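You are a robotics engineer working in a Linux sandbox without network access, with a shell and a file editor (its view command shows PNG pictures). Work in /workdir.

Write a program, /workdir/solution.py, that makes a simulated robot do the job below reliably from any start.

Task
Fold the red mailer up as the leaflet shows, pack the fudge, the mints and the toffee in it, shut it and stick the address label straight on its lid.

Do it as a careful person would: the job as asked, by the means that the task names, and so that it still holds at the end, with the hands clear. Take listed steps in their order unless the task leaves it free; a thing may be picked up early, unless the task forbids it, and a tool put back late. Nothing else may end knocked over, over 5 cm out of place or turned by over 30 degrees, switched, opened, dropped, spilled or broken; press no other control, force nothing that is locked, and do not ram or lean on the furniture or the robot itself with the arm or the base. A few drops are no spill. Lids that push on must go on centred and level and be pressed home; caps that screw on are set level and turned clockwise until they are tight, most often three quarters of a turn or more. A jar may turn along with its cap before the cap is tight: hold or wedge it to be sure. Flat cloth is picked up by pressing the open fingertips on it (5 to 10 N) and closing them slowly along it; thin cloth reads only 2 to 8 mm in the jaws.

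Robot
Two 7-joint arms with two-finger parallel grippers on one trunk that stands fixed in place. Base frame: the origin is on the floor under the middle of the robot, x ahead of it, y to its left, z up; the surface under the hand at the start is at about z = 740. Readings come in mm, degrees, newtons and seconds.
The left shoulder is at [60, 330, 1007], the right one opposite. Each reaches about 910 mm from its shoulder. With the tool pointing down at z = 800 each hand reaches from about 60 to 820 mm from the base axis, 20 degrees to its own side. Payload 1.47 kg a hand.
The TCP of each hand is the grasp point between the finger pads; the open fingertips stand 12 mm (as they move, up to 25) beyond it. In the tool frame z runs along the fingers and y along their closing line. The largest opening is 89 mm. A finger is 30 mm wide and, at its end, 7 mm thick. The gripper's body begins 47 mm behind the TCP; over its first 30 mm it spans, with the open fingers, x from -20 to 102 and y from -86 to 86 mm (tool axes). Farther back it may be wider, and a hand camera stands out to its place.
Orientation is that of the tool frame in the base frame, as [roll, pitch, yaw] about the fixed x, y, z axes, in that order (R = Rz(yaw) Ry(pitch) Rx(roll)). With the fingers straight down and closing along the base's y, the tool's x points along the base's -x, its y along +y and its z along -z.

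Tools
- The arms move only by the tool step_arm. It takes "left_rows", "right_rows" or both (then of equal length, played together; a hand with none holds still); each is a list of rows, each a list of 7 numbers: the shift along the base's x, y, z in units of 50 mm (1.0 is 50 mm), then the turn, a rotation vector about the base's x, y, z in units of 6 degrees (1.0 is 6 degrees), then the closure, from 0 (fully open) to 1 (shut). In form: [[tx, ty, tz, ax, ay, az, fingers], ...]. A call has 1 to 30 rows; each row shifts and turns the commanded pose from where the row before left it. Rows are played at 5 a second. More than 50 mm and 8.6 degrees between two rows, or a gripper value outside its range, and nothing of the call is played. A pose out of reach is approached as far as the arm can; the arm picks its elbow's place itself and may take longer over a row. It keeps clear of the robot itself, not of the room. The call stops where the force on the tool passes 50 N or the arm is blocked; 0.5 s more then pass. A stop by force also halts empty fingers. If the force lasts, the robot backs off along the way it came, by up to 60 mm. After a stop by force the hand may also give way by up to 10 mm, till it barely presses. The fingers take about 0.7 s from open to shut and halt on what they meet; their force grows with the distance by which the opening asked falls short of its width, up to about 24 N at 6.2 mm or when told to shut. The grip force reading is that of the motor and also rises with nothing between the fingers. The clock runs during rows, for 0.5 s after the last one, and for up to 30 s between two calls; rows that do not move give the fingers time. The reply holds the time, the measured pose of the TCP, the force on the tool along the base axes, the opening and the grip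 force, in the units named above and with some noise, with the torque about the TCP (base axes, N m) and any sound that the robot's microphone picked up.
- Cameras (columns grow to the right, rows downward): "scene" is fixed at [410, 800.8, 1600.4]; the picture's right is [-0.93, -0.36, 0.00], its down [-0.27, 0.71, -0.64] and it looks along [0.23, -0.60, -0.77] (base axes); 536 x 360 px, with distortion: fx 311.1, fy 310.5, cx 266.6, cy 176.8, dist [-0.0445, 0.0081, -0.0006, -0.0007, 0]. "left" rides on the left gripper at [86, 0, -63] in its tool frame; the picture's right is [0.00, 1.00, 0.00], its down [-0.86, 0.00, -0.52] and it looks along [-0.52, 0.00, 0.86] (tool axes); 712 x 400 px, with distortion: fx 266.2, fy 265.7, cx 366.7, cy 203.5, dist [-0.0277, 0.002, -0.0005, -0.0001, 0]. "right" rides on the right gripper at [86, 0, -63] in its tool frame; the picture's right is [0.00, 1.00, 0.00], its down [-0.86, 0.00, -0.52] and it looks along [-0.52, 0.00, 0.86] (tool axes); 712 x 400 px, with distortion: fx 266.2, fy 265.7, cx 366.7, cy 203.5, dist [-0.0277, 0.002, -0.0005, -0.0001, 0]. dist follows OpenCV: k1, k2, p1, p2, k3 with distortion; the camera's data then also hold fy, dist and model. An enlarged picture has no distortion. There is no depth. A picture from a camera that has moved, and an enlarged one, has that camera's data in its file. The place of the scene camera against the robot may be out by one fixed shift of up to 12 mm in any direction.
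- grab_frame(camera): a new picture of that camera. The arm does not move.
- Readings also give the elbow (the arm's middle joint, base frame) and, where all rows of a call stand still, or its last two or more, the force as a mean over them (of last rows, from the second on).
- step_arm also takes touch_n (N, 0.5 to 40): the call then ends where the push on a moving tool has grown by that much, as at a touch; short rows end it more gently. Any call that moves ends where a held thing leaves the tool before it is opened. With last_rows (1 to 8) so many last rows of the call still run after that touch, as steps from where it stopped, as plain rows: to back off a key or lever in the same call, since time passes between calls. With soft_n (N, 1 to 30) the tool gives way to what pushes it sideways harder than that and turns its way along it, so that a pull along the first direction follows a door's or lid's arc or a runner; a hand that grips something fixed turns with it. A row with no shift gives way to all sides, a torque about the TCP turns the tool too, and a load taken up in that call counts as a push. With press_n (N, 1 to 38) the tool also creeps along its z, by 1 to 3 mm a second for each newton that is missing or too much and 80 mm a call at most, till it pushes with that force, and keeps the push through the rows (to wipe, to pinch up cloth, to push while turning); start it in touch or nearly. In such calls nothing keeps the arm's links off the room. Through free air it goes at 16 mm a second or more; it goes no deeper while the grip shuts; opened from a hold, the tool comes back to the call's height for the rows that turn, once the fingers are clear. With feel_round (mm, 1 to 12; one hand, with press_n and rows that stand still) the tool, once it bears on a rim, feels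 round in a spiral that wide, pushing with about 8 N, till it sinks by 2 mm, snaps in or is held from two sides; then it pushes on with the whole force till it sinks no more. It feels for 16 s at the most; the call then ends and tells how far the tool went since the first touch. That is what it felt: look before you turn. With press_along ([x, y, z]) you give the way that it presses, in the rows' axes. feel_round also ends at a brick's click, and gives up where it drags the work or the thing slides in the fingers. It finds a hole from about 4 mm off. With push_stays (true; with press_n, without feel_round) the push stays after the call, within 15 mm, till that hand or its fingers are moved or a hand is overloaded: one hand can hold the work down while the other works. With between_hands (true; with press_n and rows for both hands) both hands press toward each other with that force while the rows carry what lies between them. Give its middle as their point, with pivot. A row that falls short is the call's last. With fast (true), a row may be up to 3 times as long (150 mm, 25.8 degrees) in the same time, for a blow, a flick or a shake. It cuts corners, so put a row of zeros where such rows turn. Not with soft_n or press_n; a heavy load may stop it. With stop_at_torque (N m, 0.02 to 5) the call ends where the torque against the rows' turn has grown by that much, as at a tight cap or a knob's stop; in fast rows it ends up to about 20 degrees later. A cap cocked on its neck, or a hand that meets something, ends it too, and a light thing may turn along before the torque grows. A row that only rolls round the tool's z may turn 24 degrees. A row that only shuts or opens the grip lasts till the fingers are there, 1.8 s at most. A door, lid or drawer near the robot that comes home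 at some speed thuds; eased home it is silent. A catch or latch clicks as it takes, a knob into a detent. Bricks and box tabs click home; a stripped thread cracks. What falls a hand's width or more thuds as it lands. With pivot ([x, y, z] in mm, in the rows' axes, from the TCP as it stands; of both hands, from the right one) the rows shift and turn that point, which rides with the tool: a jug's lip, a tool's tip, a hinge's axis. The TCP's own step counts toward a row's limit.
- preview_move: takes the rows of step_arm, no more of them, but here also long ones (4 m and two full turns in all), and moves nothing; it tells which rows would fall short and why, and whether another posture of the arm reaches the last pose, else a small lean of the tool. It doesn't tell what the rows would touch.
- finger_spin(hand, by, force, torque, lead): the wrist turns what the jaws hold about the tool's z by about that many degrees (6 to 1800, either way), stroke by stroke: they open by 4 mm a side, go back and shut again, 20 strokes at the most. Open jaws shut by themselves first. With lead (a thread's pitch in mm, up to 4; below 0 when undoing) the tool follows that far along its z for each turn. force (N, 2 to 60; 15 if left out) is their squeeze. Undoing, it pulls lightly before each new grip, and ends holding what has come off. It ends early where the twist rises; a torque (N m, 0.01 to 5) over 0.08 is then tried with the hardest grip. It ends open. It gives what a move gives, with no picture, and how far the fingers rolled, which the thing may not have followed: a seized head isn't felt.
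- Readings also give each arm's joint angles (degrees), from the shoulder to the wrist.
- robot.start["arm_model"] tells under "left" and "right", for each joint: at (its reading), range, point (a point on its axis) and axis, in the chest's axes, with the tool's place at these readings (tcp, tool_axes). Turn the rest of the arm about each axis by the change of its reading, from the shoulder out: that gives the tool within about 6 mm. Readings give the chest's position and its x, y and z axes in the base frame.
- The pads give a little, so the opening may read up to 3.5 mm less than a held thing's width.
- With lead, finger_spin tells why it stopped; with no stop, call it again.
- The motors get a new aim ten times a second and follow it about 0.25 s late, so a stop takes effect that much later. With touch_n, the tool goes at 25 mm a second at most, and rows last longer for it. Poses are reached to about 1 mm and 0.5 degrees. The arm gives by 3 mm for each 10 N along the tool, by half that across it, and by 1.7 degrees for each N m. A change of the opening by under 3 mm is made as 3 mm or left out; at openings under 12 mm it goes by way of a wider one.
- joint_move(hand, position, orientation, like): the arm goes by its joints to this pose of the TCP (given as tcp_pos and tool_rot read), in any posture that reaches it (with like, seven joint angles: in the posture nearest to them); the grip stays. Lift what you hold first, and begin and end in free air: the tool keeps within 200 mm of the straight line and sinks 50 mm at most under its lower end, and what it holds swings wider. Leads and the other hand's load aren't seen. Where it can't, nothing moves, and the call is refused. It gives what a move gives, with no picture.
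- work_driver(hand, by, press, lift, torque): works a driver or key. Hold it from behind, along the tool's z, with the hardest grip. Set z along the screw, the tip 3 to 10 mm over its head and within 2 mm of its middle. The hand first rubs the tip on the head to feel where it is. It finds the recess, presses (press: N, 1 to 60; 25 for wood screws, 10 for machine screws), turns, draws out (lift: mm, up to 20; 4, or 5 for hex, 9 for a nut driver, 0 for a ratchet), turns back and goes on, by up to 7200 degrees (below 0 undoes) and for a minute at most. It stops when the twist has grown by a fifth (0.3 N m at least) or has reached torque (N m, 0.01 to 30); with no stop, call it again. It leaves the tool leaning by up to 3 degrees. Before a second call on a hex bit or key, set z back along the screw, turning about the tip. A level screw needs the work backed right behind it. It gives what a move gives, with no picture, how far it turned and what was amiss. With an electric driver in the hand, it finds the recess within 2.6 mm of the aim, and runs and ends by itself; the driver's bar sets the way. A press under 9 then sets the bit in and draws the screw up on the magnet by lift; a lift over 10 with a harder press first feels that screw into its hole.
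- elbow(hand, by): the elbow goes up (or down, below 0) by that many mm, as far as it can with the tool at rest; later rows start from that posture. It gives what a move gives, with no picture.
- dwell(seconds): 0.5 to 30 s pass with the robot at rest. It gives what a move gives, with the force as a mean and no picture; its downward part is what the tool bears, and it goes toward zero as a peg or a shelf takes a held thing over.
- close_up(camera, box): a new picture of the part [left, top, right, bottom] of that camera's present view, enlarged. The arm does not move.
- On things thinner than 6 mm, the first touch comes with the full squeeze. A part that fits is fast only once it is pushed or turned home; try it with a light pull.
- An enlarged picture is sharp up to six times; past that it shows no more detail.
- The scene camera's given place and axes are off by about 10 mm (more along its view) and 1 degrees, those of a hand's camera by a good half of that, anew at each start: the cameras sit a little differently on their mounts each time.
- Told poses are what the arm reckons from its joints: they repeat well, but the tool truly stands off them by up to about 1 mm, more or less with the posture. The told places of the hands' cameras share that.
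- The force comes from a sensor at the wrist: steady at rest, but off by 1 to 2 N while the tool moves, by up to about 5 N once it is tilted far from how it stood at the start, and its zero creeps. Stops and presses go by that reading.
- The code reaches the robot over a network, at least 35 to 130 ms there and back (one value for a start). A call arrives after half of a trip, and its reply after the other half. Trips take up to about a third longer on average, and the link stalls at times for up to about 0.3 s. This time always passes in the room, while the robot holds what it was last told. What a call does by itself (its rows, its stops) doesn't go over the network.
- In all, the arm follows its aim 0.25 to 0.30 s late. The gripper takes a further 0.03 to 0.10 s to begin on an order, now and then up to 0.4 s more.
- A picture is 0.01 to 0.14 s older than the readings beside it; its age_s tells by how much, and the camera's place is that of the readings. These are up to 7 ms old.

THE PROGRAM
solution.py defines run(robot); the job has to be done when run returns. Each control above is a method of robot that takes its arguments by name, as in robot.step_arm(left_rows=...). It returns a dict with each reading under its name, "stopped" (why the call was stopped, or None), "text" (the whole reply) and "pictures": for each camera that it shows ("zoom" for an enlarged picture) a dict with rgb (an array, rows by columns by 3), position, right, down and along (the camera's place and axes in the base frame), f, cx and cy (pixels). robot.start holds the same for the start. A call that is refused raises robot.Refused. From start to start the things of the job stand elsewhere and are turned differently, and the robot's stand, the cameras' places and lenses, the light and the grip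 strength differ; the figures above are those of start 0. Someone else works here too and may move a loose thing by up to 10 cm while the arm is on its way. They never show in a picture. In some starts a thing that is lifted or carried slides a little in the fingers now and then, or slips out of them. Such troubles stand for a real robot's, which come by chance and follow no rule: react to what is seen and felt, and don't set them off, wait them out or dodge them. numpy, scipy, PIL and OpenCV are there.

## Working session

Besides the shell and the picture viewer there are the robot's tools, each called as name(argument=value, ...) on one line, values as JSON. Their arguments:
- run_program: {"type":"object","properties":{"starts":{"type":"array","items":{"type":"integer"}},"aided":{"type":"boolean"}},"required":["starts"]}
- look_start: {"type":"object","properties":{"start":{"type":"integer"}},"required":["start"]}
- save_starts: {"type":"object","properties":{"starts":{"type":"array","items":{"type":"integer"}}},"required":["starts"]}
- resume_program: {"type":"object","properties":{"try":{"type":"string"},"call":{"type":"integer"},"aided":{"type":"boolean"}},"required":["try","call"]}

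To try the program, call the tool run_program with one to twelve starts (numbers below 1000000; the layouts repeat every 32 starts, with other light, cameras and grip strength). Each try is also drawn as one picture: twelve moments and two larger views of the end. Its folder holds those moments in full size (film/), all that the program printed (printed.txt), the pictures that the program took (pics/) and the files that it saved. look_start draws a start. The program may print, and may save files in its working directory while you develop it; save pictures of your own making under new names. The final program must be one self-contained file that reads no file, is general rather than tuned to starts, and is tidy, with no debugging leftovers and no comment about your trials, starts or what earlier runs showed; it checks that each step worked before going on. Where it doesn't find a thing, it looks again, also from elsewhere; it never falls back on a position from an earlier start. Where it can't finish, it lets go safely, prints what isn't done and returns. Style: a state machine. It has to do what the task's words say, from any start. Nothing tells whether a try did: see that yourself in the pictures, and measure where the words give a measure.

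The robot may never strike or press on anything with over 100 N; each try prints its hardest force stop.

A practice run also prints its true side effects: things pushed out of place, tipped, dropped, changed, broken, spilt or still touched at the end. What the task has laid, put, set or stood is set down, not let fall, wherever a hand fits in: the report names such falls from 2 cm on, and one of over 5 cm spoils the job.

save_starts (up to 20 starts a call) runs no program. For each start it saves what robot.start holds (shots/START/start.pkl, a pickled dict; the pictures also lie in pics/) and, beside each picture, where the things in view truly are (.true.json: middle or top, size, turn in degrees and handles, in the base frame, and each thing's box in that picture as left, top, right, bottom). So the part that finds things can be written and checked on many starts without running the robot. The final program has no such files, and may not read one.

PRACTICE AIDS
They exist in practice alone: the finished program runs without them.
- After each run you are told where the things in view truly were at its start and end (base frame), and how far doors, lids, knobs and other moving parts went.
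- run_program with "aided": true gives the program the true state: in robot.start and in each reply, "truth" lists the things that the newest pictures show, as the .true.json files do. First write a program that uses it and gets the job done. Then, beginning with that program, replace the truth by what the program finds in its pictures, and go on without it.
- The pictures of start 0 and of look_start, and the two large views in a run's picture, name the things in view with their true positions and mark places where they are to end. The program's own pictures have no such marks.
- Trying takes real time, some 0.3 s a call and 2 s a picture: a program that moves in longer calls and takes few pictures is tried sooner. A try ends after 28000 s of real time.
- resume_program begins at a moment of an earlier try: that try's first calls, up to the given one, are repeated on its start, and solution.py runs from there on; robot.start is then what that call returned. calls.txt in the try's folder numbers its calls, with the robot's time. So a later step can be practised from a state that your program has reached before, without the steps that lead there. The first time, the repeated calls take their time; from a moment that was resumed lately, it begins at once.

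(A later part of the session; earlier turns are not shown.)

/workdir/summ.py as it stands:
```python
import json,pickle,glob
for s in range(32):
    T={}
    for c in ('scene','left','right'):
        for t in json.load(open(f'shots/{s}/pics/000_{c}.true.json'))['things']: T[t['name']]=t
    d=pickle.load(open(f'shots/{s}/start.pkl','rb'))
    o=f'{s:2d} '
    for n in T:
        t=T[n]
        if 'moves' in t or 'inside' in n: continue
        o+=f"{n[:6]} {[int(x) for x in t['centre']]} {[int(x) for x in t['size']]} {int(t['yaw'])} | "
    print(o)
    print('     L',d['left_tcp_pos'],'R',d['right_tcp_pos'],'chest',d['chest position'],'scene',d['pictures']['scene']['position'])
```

```bash
cd /workdir; ls; cat lib1.py; cat exp.sh out.sh mont.py; cat vis.py
```

```text
exp.sh
lib0.py
lib1.py
mont.py
out.sh
pics
runs
shots
solution.py
start0
summ.py
tedge.py
vis.py
import numpy as np, math, pickle
from scipy.spatial.transform import Rotation as Rot
np.set_printoptions(suppress=True,linewidth=200,precision=1)
def Rm(rpy): return Rot.from_euler('xyz',rpy,degrees=True).as_matrix()
def Rv(v): return Rot.from_rotvec(np.radians(np.asarray(v,float))).as_matrix()
def Rz(a): return Rv([0,0,a])
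def rv(R): return np.degrees(Rot.from_matrix(R).as_rotvec())
def sind(a): return math.sin(math.radians(a))
def cosd(a): return math.cos(math.radians(a))
def ori(cam,ldir=0,lean=0):
    """camera side towards angle cam; wrist leaning towards angle ldir"""
    return Rv(np.array([-sind(ldir),cosd(ldir),0])*lean)@Rz(cam)@np.diag([1.,-1,-1])
def ext(gap): return 55*math.sqrt(1-((gap-18)/110)**2)-30.55
HANDS=('left','right'); L,R_=HANDS
class Short(Exception): pass
class B:
    def __init__(s,robot):
        s.r=robot; s.last=robot.start; s.p={};s.R={};s.gap={}
        for h in HANDS:
            s.rebase(h,True); s.gap[h]=min(88.7,s.last[h+'_finger_gap'])
            if s.gap[h]<1.0: s.gap[h]=0
        s.T={}; s.o=np.zeros(3); s.F=np.eye(3); s.take(s.last)
    def rebase(s,h,comp=False):
        s.R[h]=Rm(s.last[h+'_tool_rot']); p=np.array(s.last[h+'_tcp_pos'],float)
        if comp:
            f=s.R[h].T@np.array(s.last[h+'_force'])
            if np.linalg.norm(f)>2.5: p=p-s.R[h]@(f*np.array([.15,.15,.33]))
        s.p[h]=p
    def take(s,r):
        s.now={}
        for t in r.get('truth',[]): s.T[t['name']]=t; s.now[t['name']]=t
    def frame(s,c=None,yaw=None):
        t=s.T.get('red mailer')
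        c=t['centre'] if c is None else c; yaw=t['yaw'] if yaw is None else yaw
        s.o=np.array([c[0],c[1],740.]); s.F=Rz(yaw); s.yaw=yaw
    def look(s,*cams):
        o={}
        for c in cams:
            r=s.r.grab_frame(camera=c); s.take(r); o.update(s.now)
        s.now=o; s.show()
    def show(s):
        print('  TRUTH',' '.join(f"{k[11:].replace('right ','R').replace('left ','L').replace(' ','_')}={t['now']:.0f}" for k,t in sorted(s.now.items()) if 'now' in t), *[f"{k}:{t['centre']},{t['yaw']},{t['tilt']}" for k,t in s.now.items() if k in('red mailer',)])
    def pose(s,tip,R,gap=0,side=0,off=(0,0,0)):
        """tip: box-frame point of the fingertip middle (side 0) or of the pad's edge of finger +-1"""
        Rw=s.F@R
        return (s.o+s.F@np.asarray(tip,float)-Rw@(np.array([0,side*gap/2,ext(gap)])+off),Rw,gap)
    def tip(s,h):
        R=Rm(s.last[h+'_tool_rot']); return s.F.T@(np.array(s.last[h+'_tcp_pos'])+R[:,2]*ext(s.last[h+'_finger_gap'])-s.o)
    def split(s,h,p,R):
        z=-R[:,2]; ax=np.array([-z[1],z[0],0]); n=np.linalg.norm(ax)
        lean=ax/n*math.degrees(math.atan2(n,z[2])) if n>1e-9 else np.zeros(3)
        x=Rv(-lean)@R[:,0]; yaw=math.degrees(math.atan2(x[1],x[0]))
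        w=p-150*R[:,2]; az=math.degrees(math.atan2(w[1]-(330 if h=='left' else -330),w[0]-60))+(-12 if h=='left' else 12)
        return lean,(yaw-az+180)%360-180+az
    def rows(s,h,way,step,turn):
        p,R,g=s.p[h],s.R[h],s.gap[h]; out=[]
        for (p1,R1,g1) in way:
            p1=np.asarray(p1,float); d=p1-p
            l0,y0=s.split(h,p,R); l1,y1=s.split(h,p1,R1)
            if np.linalg.norm(rv(R1@R.T))<25: y1=y0+(y1-y0+180)%360-180
            n=max(1,int(np.ceil(max(np.linalg.norm(d)/step,(np.hypot(np.linalg.norm(l1-l0),y1-y0))/turn)-1e-6)))
            while True:
                Rs=[Rv(l0+(l1-l0)*i/n)@Rz(y0+(y1-y0)*i/n)@np.diag([1.,-1,-1]) for i in range(n+1)]
                ws=[rv(Rs[i+1]@Rs[i].T) for i in range(n)]
                if max(np.linalg.norm(w) for w in ws)<8.5: break
                n+=1
            for i in range(n):
                gg=g+(g1-g)*(i+1)/n
                out.append([*map(float,d/n/50),*map(float,ws[i]/6),float(min(1,max(0,1-gg/88.7)))])
            p,R,g=p1,R1,g1
        return out
    def move(s,left=None,right=None,step=40,turn=8,wait=0,tag='',**kw):
        ways={h:([w] if isinstance(w,tuple) else w) for h,w in zip(HANDS,(left,right)) if w is not None}
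        rows={h:s.rows(h,w,step,turn) for h,w in ways.items()}
        n=max(map(len,rows.values()))+wait
        for h in rows: rows[h]+=[[0]*6+rows[h][-1][6:]]*(n-len(rows[h]))
        for i in range(0,n,30):
            r=s.last=s.r.step_arm(**{h+'_rows':v[i:i+30] for h,v in rows.items()},**kw)
            notes=[l for l in r['text'].split('\n') if not l.startswith(('left_','right_','chest','clock','left joints','right joints'))]
            notes=[x for x in notes if 'changed by as much' not in x and 'stops so far' not in x]
            if notes: print('  NOTE',[x[:150] for x in notes])
            if any('reach' in x for x in notes): s.say('SHORT'); raise Short()
            if r['stopped']: break
        for h,w in ways.items():
            s.p[h],s.R[h],s.gap[h]=np.asarray(w[-1][0],float),w[-1][1],w[-1][2]
            err=np.linalg.norm(s.p[h]-r[h+'_tcp_pos'])
            if r['stopped'] or any('short' in x for x in notes) or 'press_n' in kw or 'soft_n' in kw: s.rebase(h,True)
        s.say(tag,list(ways))
        return r
    def say(s,tag='',hs=HANDS):
        r=s.last
        print(f"{r['clock']:6.1f} {tag:10s}",' | '.join(f"{h[0]} {s.tip(h)} F{s.F.T@np.array(r.get(h+'_mean force',r[h+'_force']))} g{r[h+'_finger_gap']}" for h in HANDS if h in hs))
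    def by(s,h,d,gap=None,R=None):
        return (s.p[h]+s.F@np.asarray(d,float),s.R[h] if R is None else s.F@R,s.gap[h] if gap is None else gap)
    def touch(s,h,d,n=3,**kw):
        return s.move(**{h:s.by(h,d)},step=4,touch_n=n,tag='touch',**kw)
    def hold(s,h,n=12,rows=6):
        return s.move(**{h:s.by(h,(0,0,0))},wait=rows,press_n=n,push_stays=True,press_along=[0,0,-1],tag='hold')
    def press(s,h,d,n,rows=6):
        return s.move(**{h:s.by(h,(0,0,0))},wait=rows,press_n=n,press_along=[float(x) for x in s.F@np.asarray(d,float)],tag='press')
    def ang(s,*names):
        s.take(s.last); print('     ',' '.join(f"{n}={s.now['red mailer '+n]['now']:.1f}" if 'red mailer '+n in s.now else n+'=?' for n in names))
    def force(s,h): return s.F.T@np.array(s.last.get(h+'_mean force',s.last[h+'_force']))
    def load(s,h,d,n,k=1.8,most=12):
        d=np.asarray(d,float); gone=0
        while gone<most:
            f=-s.force(h)@d
            if f>n*.85: return True
            st=min(3,max(.6,(n-f)/k)); gone+=st
            s.move(**{h:s.by(h,d*st)},wait=2,tag='load')

def run(robot):
    try: go(robot)
    except Short: pass
#!/bin/bash
cat lib1.py - > solution.py; date +%T
#!/bin/bash
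d=$(ls -d /workdir/runs/* | tail -1); [ -n "$1" ] && d=$(ls -d /workdir/runs/$(printf %03d $1)_*); echo $d; date +%T; cut -c1-${2:-260} $d/printed.txt
import sys,glob
from PIL import Image,ImageDraw
# usage: mont.py run pattern [cols] [scale] [first] [count]
run=glob.glob(f'runs/{int(sys.argv[1]):03d}_*')[0]; pat=sys.argv[2] if len(sys.argv)>2 else '*'
cols=int(sys.argv[3]) if len(sys.argv)>3 else 2; sc=float(sys.argv[4]) if len(sys.argv)>4 else 1
a=int(sys.argv[5]) if len(sys.argv)>5 else 0; n=int(sys.argv[6]) if len(sys.argv)>6 else 99
fs=[f for f in sorted(glob.glob(f'{run}/pics/{pat}.png')) if '/000_' not in f] if not pat.startswith('/') else sorted(glob.glob(run+pat))
fs=fs[a:][:n]
ims=[Image.open(f).convert('RGB') for f in fs]
w=int(max(i.width for i in ims)*sc);h=int(max(i.height for i in ims)*sc)
W=Image.new('RGB',(w*cols,h*((len(ims)+cols-1)//cols)))
for k,(f,i) in enumerate(zip(fs,ims)):
    i=i.resize((int(i.width*sc),int(i.height*sc)),Image.LANCZOS); ImageDraw.Draw(i).text((3,3),f.split('/')[-1],fill=(255,255,0)); W.paste(i,((k%cols)*w,(k//cols)*h))
W.save('pics/m.png'); print(len(fs),W.size)
import numpy as np, json, cv2
from PIL import Image
def load(path):
    c=json.load(open(path.replace('.png','.json'))); c['rgb']=np.array(Image.open(path).convert('RGB')); return c
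def project(c,P):
    d=np.asarray(P,float)-np.asarray(c['position'])
    z=d@np.asarray(c['along']); x=d@np.asarray(c['right'])/z; y=d@np.asarray(c['down'])/z
    k=c.get('dist')
    if k is not None:
        r2=x*x+y*y; f=1+k[0]*r2+k[1]*r2*r2+k[4]*r2**3
        x,y=x*f+2*k[2]*x*y+k[3]*(r2+2*x*x), y*f+k[2]*(r2+2*y*y)+2*k[3]*x*y
    return np.stack([c['f']*x+c['cx'],c.get('fy',c['f'])*y+c['cy']],-1),z
def ortho(c,o,yaw,ur,vr,z,s=3):
    u=np.arange(ur[0],ur[1],1/s); v=np.arange(vr[1],vr[0],-1/s)
    U,V=np.meshgrid(u,v); a=np.radians(yaw)
    P=np.stack([o[0]+U*np.cos(a)-V*np.sin(a),o[1]+U*np.sin(a)+V*np.cos(a),np.full_like(U,z)],-1)
    q,zz=project(c,P)
    return cv2.remap(c['rgb'],q[...,0].astype('f4'),q[...,1].astype('f4'),cv2.INTER_CUBIC)
def grid(im,ur,vr,s,st=20):
    im=im.copy()
    for u in range(int(np.ceil(ur[0]/st))*st,ur[1],st):
        for v in range(int(np.ceil(vr[0]/st))*st,vr[1],st):
            cv2.circle(im,(int((u-ur[0])*s),int((vr[1]-v)*s)),1,(255,255,255),-1)
        cv2.putText(im,str(u),(int((u-ur[0])*s)-10,12),0,.35,(255,255,0))
    for v in range(int(np.ceil(vr[0]/st))*st,vr[1],st): cv2.putText(im,str(v),(2,int((vr[1]-v)*s)+4),0,.35,(255,255,0))
    return im
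```

View /workdir/start0/pics/000_scene.png

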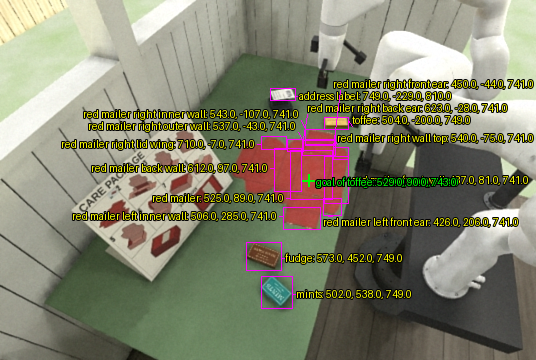

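```bash
cd /workdir; ls runs pics; python3 summ.py | cut -c1-220; tail -40 solution.py
```

```text
pics:
a.png
all0.png
all1.png
b.png
c.png
m.png
top0.png
top1.png

runs:
003_start0
004_start0
005_start0
006_start0
007_start0
008_start0
009_start0
010_start0
011_start0
012_start0
013_start0
014_start0
015_start0
016_start0
017_start0
018_start0
 0 red ma [525, 89, 741] [206, 118, 3] -85 | fudge [573, 452, 749] [90, 50, 19] 178 | mints [502, 538, 749] [75, 48, 18] -22 | toffee [504, -200, 749] [90, 48, 19] -159 | addres [749, -229, 810] [64, 92, 0] -56 | 
     L [379.9, 264.9, 1075.6] R [551.7, -59.4, 1046.2] chest [-0.1, 0.1, 1007.0] scene [ 410.   800.8 1600.4]
 1 red ma [462, -129, 741] [206, 118, 3] -127 | fudge [385, 335, 749] [90, 50, 19] -103 | mints [342, 212, 749] [75, 48, 18] -90 | toffee [461, -408, 749] [90, 48, 19] 131 | addres [575, -445, 810] [64, 92, 0] -104 | 
     L [457.7, 67.3, 972.8] R [479.4, -283.9, 978.0] chest [-0.0, 0.0, 1006.9] scene [1351.2  622.8 1765.6]
 2 red ma [487, -31, 741] [206, 118, 3] -88 | fudge [689, 143, 749] [90, 50, 19] 165 | mints [512, 328, 749] [75, 48, 18] -133 | toffee [421, -529, 749] [90, 48, 19] -149 | addres [547, -385, 810] [64, 92, 0] -67 | label
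     L [448.0, 115.1, 987.8] R [479.1, -275.4, 1015.9] chest [0.2, 0.1, 1007.1] scene [  63.5 1068.9 2155.3]
 3 red ma [542, 93, 741] [206, 118, 3] -84 | fudge [764, 316, 749] [90, 50, 19] 36 | mints [511, 415, 749] [75, 48, 18] 114 | toffee [857, -85, 749] [90, 48, 19] -29 | addres [682, -317, 810] [64, 92, 0] -108 | 
     L [482.0, 231.0, 985.3] R [434.3, -159.4, 1027.3] chest [0.1, 0.1, 1007.0] scene [ 468.2  843.4 1559.1]
 4 red ma [411, -45, 741] [206, 118, 3] -61 | fudge [419, 270, 749] [90, 50, 19] -141 | mints [574, 265, 749] [75, 48, 18] -159 | toffee [344, -304, 749] [90, 48, 19] -110 | addres [680, -353, 810] [64, 92, 0] -82 | 
     L [377.4, 104.6, 1069.8] R [428.4, -175.9, 1072.7] chest [-0.1, 0.0, 1007.1] scene [ 175.6  636.  1593.1]
 5 red ma [547, -64, 741] [206, 118, 3] -86 | fudge [487, 246, 749] [90, 50, 19] 78 | mints [707, 182, 749] [75, 48, 18] 172 | toffee [523, -378, 749] [90, 48, 19] -129 | addres [690, -278, 810] [64, 92, 0] -83 | label  
     L [381.2, 88.7, 1059.7] R [572.1, -330.8, 1014.5] chest [-0.1, 0.0, 1007.0] scene [ 327.6  548.3 1600.1]
 6 red ma [463, -13, 741] [206, 118, 3] -87 | fudge [530, 397, 749] [90, 50, 19] 70 | mints [548, 286, 749] [75, 48, 18] -75 | toffee [424, -340, 749] [90, 48, 19] -51 | addres [585, -328, 810] [64, 92, 0] -88 | mailer [
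     L [632.9, 200.7, 975.0] R [419.4, -195.5, 1036.1] chest [0.0, 0.0, 1006.9] scene [ 102.1 -443.4 1640.3]
 7 red ma [635, -141, 741] [206, 118, 3] 26 | fudge [435, 256, 749] [90, 50, 19] 39 | mints [633, 243, 749] [75, 48, 18] 46 | toffee [441, -362, 749] [90, 48, 19] -107 | addres [585, -366, 810] [64, 92, 0] -121 | label  
     L [443.5, 132.0, 1013.6] R [513.2, -346.2, 977.5] chest [-0.0, 0.1, 1007.1] scene [ 401.8  862.6 1464.8]
 8 red ma [574, -49, 741] [206, 118, 3] -90 | fudge [543, 264, 749] [90, 50, 19] -101 | mints [727, 363, 749] [75, 48, 18] -54 | toffee [529, -382, 749] [90, 48, 19] -35 | addres [757, -364, 810] [64, 92, 0] -117 | 
     L [427.4, 176.5, 999.5] R [408.0, -218.0, 1082.6] chest [-0.3, 0.0, 1007.1] scene [ 509.7  628.  1670.1]
 9 red ma [508, 33, 741] [206, 118, 3] -112 | fudge [361, 284, 749] [90, 50, 19] 75 | mints [463, 297, 749] [75, 48, 18] -9 | toffee [489, -313, 749] [90, 48, 19] -100 | addres [653, -246, 810] [64, 92, 0] -120 | 
     L [460.4, 231.8, 992.7] R [429.3, -172.3, 1009.7] chest [-0.1, 0.0, 1006.9] scene [  55.1  777.7 1516.5]
10 red ma [502, 115, 741] [206, 118, 3] -114 | fudge [477, 410, 749] [90, 50, 19] -41 | mints [634, 503, 749] [75, 48, 18] 98 | toffee [409, -132, 749] [90, 48, 19] -3 | addres [660, -145, 810] [64, 92, 0] -93 | 
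     L [468.7, 309.5, 976.4] R [461.4, -39.6, 1044.7] chest [0.2, -0.0, 1007.0] scene [ 125.2  896.  1436.2]
11 red ma [562, -24, 741] [206, 118, 3] -91 | fudge [510, 251, 749] [90, 50, 19] -123 | mints [743, 232, 749] [75, 48, 18] -164 | toffee [435, -295, 749] [90, 48, 19] 50 | addres [550, -373, 810] [64, 92, 0] -75 | label 
     L [443.1, 131.9, 1048.5] R [552.9, -311.2, 977.0] chest [0.1, -0.0, 1007.0] scene [  67.9  948.3 1691.1]
12 red ma [540, 12, 741] [206, 118, 3] -73 | fudge [686, 240, 749] [90, 50, 19] 158 | mints [635, 387, 749] [75, 48, 18] -16 | toffee [614, -410, 749] [90, 48, 19] -42 | addres [797, -299, 810] [64, 92, 0] -116 | 
     L [441.4, 677.9, 1022.6] R [405.1, -224.1, 1032.7] chest [-0.0, -0.0, 1007.0] scene [ 272.4  706.3 1681.8]
13 red ma [452, -81, 741] [206, 118, 3] -65 | fudge [346, 251, 749] [90, 50, 19] -127 | mints [472, 269, 749] [75, 48, 18] 32 | toffee [407, -344, 749] [90, 48, 19] 140 | addres [551, -350, 810] [64, 92, 0] -54 | label  
     L [385.6, 67.3, 1073.8] R [446.4, -326.3, 1017.4] chest [-0.1, 0.2, 1007.2] scene [ 362.   884.5 1518.1]
14 red ma [530, -134, 741] [206, 118, 3] 145 | fudge [424, 160, 749] [90, 50, 19] 177 | mints [663, 190, 749] [75, 48, 18] 35 | toffee [507, -533, 749] [90, 48, 19] 74 | addres [678, -417, 810] [64, 92, 0] -128 | 
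     L [386.9, 59.1, 1074.3] R [399.8, -351.2, 1034.4] chest [0.0, 0.1, 1007.0] scene [ 497.8  694.9 1461.6]
15 red ma [526, 27, 741] [206, 118, 3] 39 | fudge [585, 421, 749] [90, 50, 19] 143 | mints [421, 439, 749] [75, 48, 18] 155 | toffee [486, -304, 749] [90, 48, 19] -34 | addres [674, -188, 810] [64, 92, 0] -84 | 
     L [417.3, 199.9, 1031.0] R [435.1, -157.3, 1003.2] chest [0.0, -0.2, 1007.2] scene [ 229.5  905.3 1400.5]
16 red ma [419, -148, 741] [206, 118, 3] -72 | fudge [394, 202, 749] [90, 50, 19] -99 | mints [502, 236, 749] [75, 48, 18] 74 | toffee [326, -427, 749] [90, 48, 19] 114 | addres [422, -437, 810] [64, 92, 0] -85 | label  
     L [458.9, 62.7, 980.2] R [421.9, -327.4, 1014.7] chest [-0.1, 0.1, 1007.0] scene [  -6.4  636.6 1431.3]
17 red ma [414, 116, 741] [206, 118, 3] -118 | fudge [415, 533, 749] [90, 50, 19] -53 | mints [584, 361, 749] [75, 48, 18] -72 | toffee [428, -277, 749] [90, 48, 19] -135 | addres [550, -248, 810] [64, 92, 0] -80 | 
     L [463.1, 381.4, 996.5] R [458.9, -62.6, 1044.1] chest [0.1, 0.0, 1006.9] scene [-364.2 1893.6 2106.7]
18 red ma [520, 41, 741] [206, 118, 3] -116 | fudge [670, 250, 749] [90, 50, 19] -27 | mints [476, 449, 749] [75, 48, 18] 121 | toffee [629, -434, 749] [90, 48, 19] -47 | addres [695, -230, 810] [64, 92, 0] -74 | 
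     L [419.2, 195.6, 1077.6] R [376.4, -107.4, 1076.0] chest [0.0, -0.0, 1007.1] scene [ 422.9 -680.6 1582.6]
19 red ma [528, -42, 741] [206, 118, 3] -59 | fudge [504, 286, 749] [90, 50, 19] -42 | mints [627, 278, 749] [75, 48, 18] -154 | toffee [470, -464, 749] [90, 48, 19] 143 | addres [630, -412, 810] [64, 92, 0] -76 | 
     L [450.6, 104.5, 994.3] R [383.9, -258.3, 1082.7] chest [-0.1, -0.1, 1007.0] scene [  30.5  933.9 1635.6]
20 red ma [592, -49, 741] [206, 118, 3] -114 | fudge [477, 154, 749] [90, 50, 19] 92 | mints [619, 256, 749] [75, 48, 18] -172 | toffee [567, -518, 749] [90, 48, 19] 153 | addres [779, -431, 810] [64, 92, 0] -106 | 
     L [439.9, 143.6, 1004.5] R [396.9, -238.0, 1038.9] chest [0.1, 0.1, 1007.0] scene [ 474.8  888.1 1430.4]
21 red ma [527, 19, 741] [206, 118, 3] -88 | fudge [460, 326, 749] [90, 50, 19] 175 | mints [617, 325, 749] [75, 48, 18] 162 | toffee [424, -323, 749] [90, 48, 19] -165 | addres [570, -351, 810] [64, 92, 0] -73 | 
     L [422.2, 189.7, 1006.4] R [374.1, -115.6, 1069.2] chest [-0.0, 0.1, 1007.0] scene [ 240.1 -749.2 1407.2]
22 red ma [420, -77, 741] [206, 118, 3] -100 | fudge [493, 241, 749] [90, 50, 19] -95 | mints [580, 128, 749] [75, 48, 18] 26 | toffee [427, -437, 749] [90, 48, 19] 97 | addres [512, -435, 810] [64, 92, 0] -88 | label  [
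     L [387.4, 53.6, 1057.6] R [414.0, -302.6, 1042.7] chest [0.2, 0.1, 1007.1] scene [ 183.6  748.9 1410.5]
23 red ma [492, -5, 741] [206, 118, 3] -111 | fudge [643, 236, 749] [90, 50, 19] 138 | mints [507, 342, 749] [75, 48, 18] 106 | toffee [469, -346, 749] [90, 48, 19] -105 | addres [638, -324, 810] [64, 92, 0] -109 | label
     L [437.4, 150.6, 1024.9] R [561.6, -292.6, 993.6] chest [0.1, 0.0, 1007.0] scene [ 318.6 1012.6 1850.8]
24 red ma [588, 4, 741] [206, 118, 3] -87 | fudge [600, 343, 749] [90, 50, 19] 98 | mints [815, 242, 749] [75, 48, 18] 176 | toffee [566, -326, 749] [90, 48, 19] 50 | addres [692, -392, 810] [64, 92, 0] -90 | 
     L [427.1, 177.9, 1071.7] R [367.2, -137.0, 1077.0] chest [-0.2, -0.0, 1007.0] scene [ 541.9  837.6 1489.4]
25 red ma [547, 3, 741] [206, 118, 3] -116 | fudge [442, 393, 749] [90, 50, 19] 92 | mints [529, 274, 749] [75, 48, 18] 135 | toffee [547, -337, 749] [90, 48, 19] 38 | addres [725, -295, 810] [64, 92, 0] -124 | label  [7
     L [430.1, 171.4, 1046.3] R [485.5, -208.2, 979.7] chest [0.1, 0.1, 1007.0] scene [ 362.5  824.5 1554.7]
26 red ma [436, -88, 741] [206, 118, 3] -83 | fudge [440, 352, 749] [90, 50, 19] -116 | mints [634, 150, 749] [75, 48, 18] 111 | toffee [737, -238, 749] [90, 48, 19] 58 | addres [578, -375, 810] [64, 92, 0] -68 | 
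     L [452.3, 98.4, 1015.0] R [397.1, -238.5, 1038.0] chest [-0.0, 0.1, 1007.0] scene [ 214.3  644.7 1505.7]
27 red ma [445, 1, 741] [206, 118, 3] -77 | fudge [385, 447, 749] [90, 50, 19] -145 | mints [565, 292, 749] [75, 48, 18] -162 | toffee [434, -274, 749] [90, 48, 19] -71 | addres [606, -236, 810] [64, 92, 0] -128 | 
     L [481.8, 230.8, 981.5] R [434.7, -158.6, 1013.4] chest [0.1, 0.2, 1007.0] scene [ 207.3  943.7 1448. ]
28 red ma [552, 88, 741] [206, 118, 3] -99 | fudge [599, 371, 749] [90, 50, 19] 62 | mints [439, 373, 749] [75, 48, 18] 116 | toffee [562, -316, 749] [90, 48, 19] 132 | addres [699, -251, 810] [64, 92, 0] -123 | 
     L [461.2, 251.1, 1041.0] R [438.9, -147.3, 999.8] chest [0.0, 0.0, 1007.1] scene [ 440.7  867.5 1462.8]
29 red ma [552, 17, 741] [206, 118, 3] -114 | fudge [554, 448, 749] [90, 50, 19] 11 | mints [546, 286, 749] [75, 48, 18] 6 | toffee [577, -352, 749] [90, 48, 19] -12 | addres [803, -319, 810] [64, 92, 0] -129 | 
     L [486.4, 220.6, 986.5] R [588.6, -192.0, 983.0] chest [0.1, 0.2, 1007.2] scene [ 446.5 -994.5 1712.5]
30 red ma [443, 14, 741] [206, 118, 3] -112 | fudge [417, 311, 749] [90, 50, 19] 126 | mints [601, 295, 749] [75, 48, 18] -102 | toffee [401, -391, 749] [90, 48, 19] 91 | addres [557, -362, 810] [64, 92, 0] -92 | 
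     L [415.7, 202.7, 1043.4] R [413.2, -208.5, 1081.6] chest [0.1, -0.1, 1007.0] scene [ -90.2 -349.2 1647.7]
31 red ma [462, 13, 741] [206, 118, 3] -79 | fudge [426, 293, 749] [90, 50, 19] -80 | mints [535, 274, 749] [75, 48, 18] 73 | toffee [407, -407, 749] [90, 48, 19] 100 | addres [657, -375, 810] [64, 92, 0] -113 | 
     L [444.8, 128.6, 1014.3] R [410.1, -214.9, 1031.1] chest [0.1, -0.1, 1007.0] scene [ 128.7  728.9 1991.4]
            f=-s.force(h)@d
            if f>n*.85: return True
            st=min(3,max(.6,(n-f)/k)); gone+=st
            s.move(**{h:s.by(h,d*st)},wait=2,tag='load')

def run(robot):
    try: go(robot)
    except Short: pass
def go(robot):
    b=B(robot); b.frame()
    b.move(left=b.pose((0,0,100),ori(-90),88.7),right=b.pose((220,-100,150),ori(-90),0))
    b.look('left')
    def drag(name,R,gap,n,d,z=12):
        b.take(b.last); c0=np.array(b.T['red mailer']['centre']); b.frame()
        b.move(left=b.pose((0,30,40),R,gap)); b.move(left=b.pose((0,30,z),R,gap))
        b.press(L,(0,0,-1),n,8)
        b.move(left=b.by(L,d),step=5,press_n=n,press_along=[0,0,-1],tag=name)
        b.move(left=b.by(L,(0,0,30)))
        b.take(b.last); t=b.T['red mailer']; print('   ==>',name,d,b.F.T@(np.array(t['centre'])-c0),t['yaw'])
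    say=b.say; b.say=lambda tag='',hs=HANDS: say(tag,hs) if tag not in('','press') else None
    drag('open15',ori(-90),88.7,15,(0,-30,0))
    drag('open3',ori(-90),88.7,3,(0,30,0))
    drag('shut10',ori(-90),0,10,(0,-30,0))
    drag('tiltx20',ori(-90,90,20),80,10,(0,30,0),16)
    drag('tiltx40',ori(-90,90,40),80,10,(0,-30,0),20)
    drag('tiltx8',ori(-90,90,8),80,10,(0,30,0),12)
    b.say=say
    b.frame()
    Rr=ori(0,-90,3); Rl=ori(-90,150,32)
    # pad of the finger on the -v side
    side=1 if (Rr@[0,1,0])[1]<0 else -1
    b.move(left=b.pose((28,35,100),Rl,0),right=b.pose((30,-124,100),Rr,70,side))
    b.look('right')
    b.move(left=b.pose((28,35,12),Rl,0),right=b.pose((30,-124,10),Rr,70,side))
    b.hold(L,20,8)
    b.touch(R_,(0,0,-25))
    b.move(right=b.by(R_,(0,5,0.2)),wait=1); b.load(R_,(0,1,0),7,most=12)
    for i in range(6):
        b.move(right=b.by(R_,(0,.2*i,3)),wait=2); b.ang('front wall')
    b.look('right')
```

View /workdir/pics/top0.png

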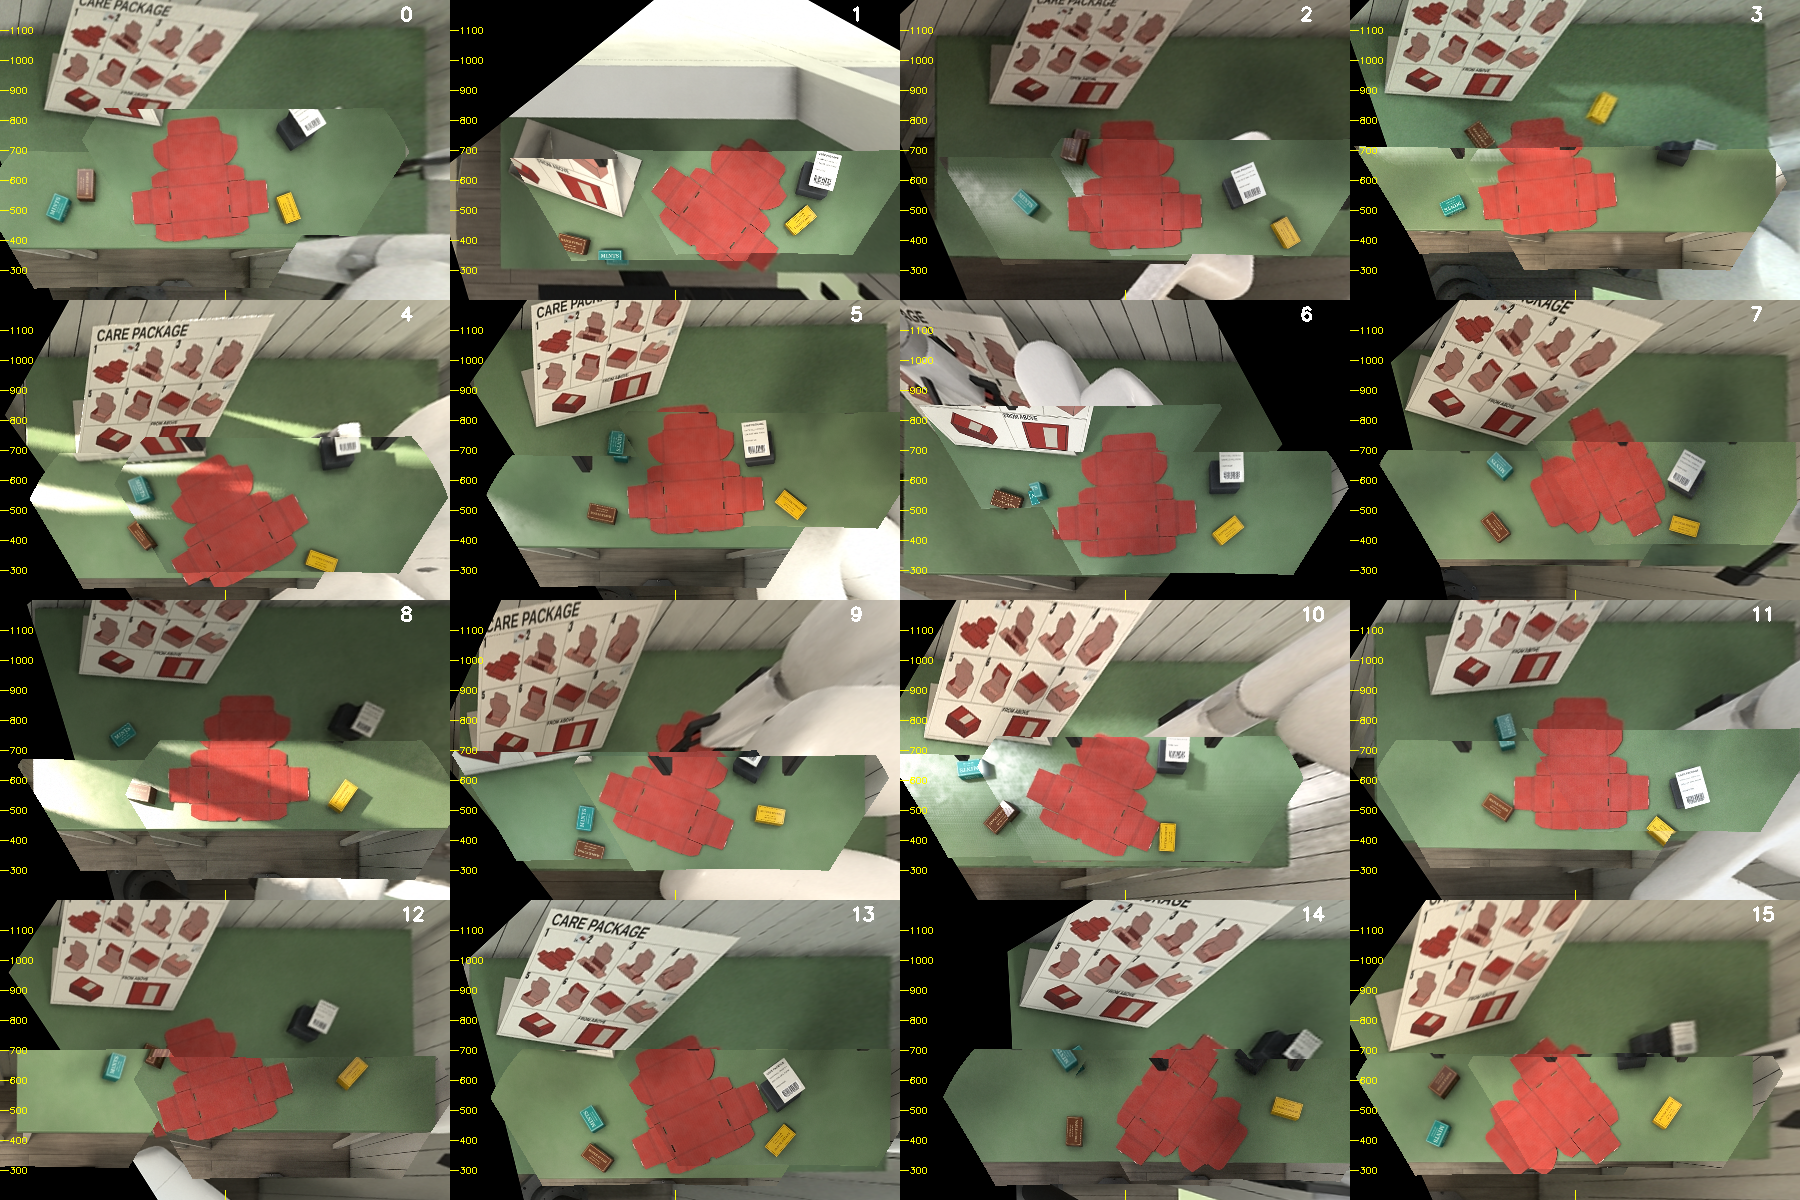

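```bash
cd /workdir; python3 mont.py 17 '*' 3 0.6; ls runs/003_start0/pics runs/004_start0/pics runs/017_start0/pics | grep png; cat shots/0/pics/000_left.true.json | head -c 5000
```

```text
4 (1281, 480)
000_left.png
000_right.png
000_scene.png
001_zoom.png
003_left.png
004_scene.png
005_zoom.png
007_right.png
009_right.png
011_right.png
014_right.png
000_left.png
000_right.png
000_scene.png
002_left.png
003_zoom.png
004_zoom.png
005_zoom.png
006_zoom.png
007_zoom.png
008_zoom.png
009_zoom.png
013_right.png
015_right.png
017_right.png
020_right.png
022_right.png
025_right.png
000_left.png
000_right.png
000_scene.png
002_left.png
008_left.png
014_right.png
047_right.png
{"time_s": 0.0, "things": [{"name": "red mailer", "centre": [525.0, 89.0, 741.0], "size": [206.0, 118.0, 3.0], "yaw": -85.0, "tilt": 0, "foot_top_z": [740.0, 743.0], "box": [188, 161, 329, 233]}, {"name": "fudge", "centre": [573.0, 452.0, 749.0], "size": [90.0, 50.0, 19.0], "yaw": 178.0, "tilt": 0, "foot_top_z": [740.0, 759.0], "box": [454, 201, 498, 249]}, {"name": "red mailer inside", "top": [529.0, 90.0, 743.0], "size": [162.0, 91.0], "yaw": -85.0}, {"name": "mints", "centre": [502.0, 538.0, 749.0], "size": [75.0, 48.0, 18.0], "yaw": -22.0, "tilt": 0, "foot_top_z": [740.0, 758.0], "box": [508, 164, 566, 215]}, {"name": "toffee", "centre": [504.0, -200.0, 749.0], "size": [90.0, 48.0, 19.0], "yaw": -159.0, "tilt": 0, "foot_top_z": [740.0, 759.0], "box": [47, 161, 121, 220]}, {"name": "address label", "centre": [749.0, -229.0, 810.0], "size": [64.0, 92.0, 0.0], "yaw": -56.0, "tilt": 0, "foot_top_z": [809.0, 811.0], "box": [81, 297, 143, 335]}, {"name": "red mailer right wall top", "centre": [540.0, -75.0, 741.0], "moves": "turns", "axis": [-1.0, -0.09, 0.0], "pivot": [540.0, -71.0, 741.0], "now": 0.0, "shut_open":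 [90.0, 0.0], "box": [151, 178, 185, 234]}, {"name": "red mailer right outer wall", "centre": [537.0, -43.0, 741.0], "moves": "turns", "axis": [-1.0, -0.09, 0.0], "pivot": [534.0, -14.0, 741.0], "now": -0.0, "shut_open": [90.0, 0.0], "box": [153, 172, 216, 236]}, {"name": "red mailer right inner wall", "centre": [543.0, -107.0, 741.0], "handles": [[545.0, -127.0, 741.0]], "moves": "turns", "axis": [-1.0, -0.09, 0.0], "pivot": [540.0, -78.0, 741.0], "now": 0.0, "shut_open": [90.0, 0.0], "box": [121, 178, 182, 235]}, {"name": "red mailer right back ear", "centre": [623.0, -28.0, 741.0], "handles": [[621.0, -49.0, 741.0]], "moves": "turns", "axis": [-1.0, -0.09, 0.0], "pivot": [622.0, -2.0, 741.0], "now": 0.0, "shut_open": [90.0, 0.0], "box": [191, 233, 229, 256]}, {"name": "red mailer right front ear", "centre": [450.0, -44.0, 741.0], "handles": [[456.0, -65.0, 741.0]], "moves": "turns", "axis": [-1.0, -0.09, 0.0], "pivot": [446.0, -19.0, 741.0], "now": -0.0, "shut_open": [90.0, 0.0], "box": [146, 139, 189, 175]}, {"name": "red mailer left front ear", "centre": [426.0, 206.0, 741.0], "handles": [[428.0, 228.0, 741.0]], "moves": "turns", "axis": [1.0, 0.09, 0.0], "pivot": [427.0, 180.0, 741.0], "now": -0.0, "shut_open": [90.0, 0.0], "box": [306, 124, 349, 160]}, {"name": "red mailer right lid wing", "centre": [710.0, -7.0, 741.0], "handles": [[724.0, -26.0, 741.0]], "moves": "turns", "axis": [-1.0, -0.09, 0.0], "pivot": [705.0, 14.0, 741.0], "now": 0.0, "shut_open": [90.0, 0.0], "box": [219, 257, 251, 294]}, {"name": "red mailer back wall", "centre": [612.0, 97.0, 741.0], "moves": "turns", "axis": [0.09, -1.0, 0.0], "pivot": [583.0, 95.0, 741.0], "now": -0.0, "shut_open": [90.0, 0.0], "box": [218, 225, 333, 257]}, {"name": "red mailer front wall", "centre": [437.0, 81.0, 741.0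], "moves": "turns", "axis": [-0.09, 1.0, 0.0], "pivot": [466.0, 84.0, 741.0], "now": 0.0, "shut_open": [90.0, 0.0], "box": [173, 123, 315, 173]}, {"name": "red mailer left inner wall", "centre": [506.0, 285.0, 741.0], "handles": [[504.0, 306.0, 741.0]], "moves": "turns", "axis": [1.0, 0.09, 0.0], "pivot": [509.0, 256.0, 741.0], "now": 0.0, "shut_open": [90.0, 0.0], "box": [359, 157, 399, 220]}]}
```

```bash
cd /workdir; python3 mont.py 4 '*zoom' 3 0.8; cp pics/m.png pics/a.png;  python3 mont.py 3 '*' 3 0.8
```

```text
7 (1707, 954)
8 (1707, 960)
```

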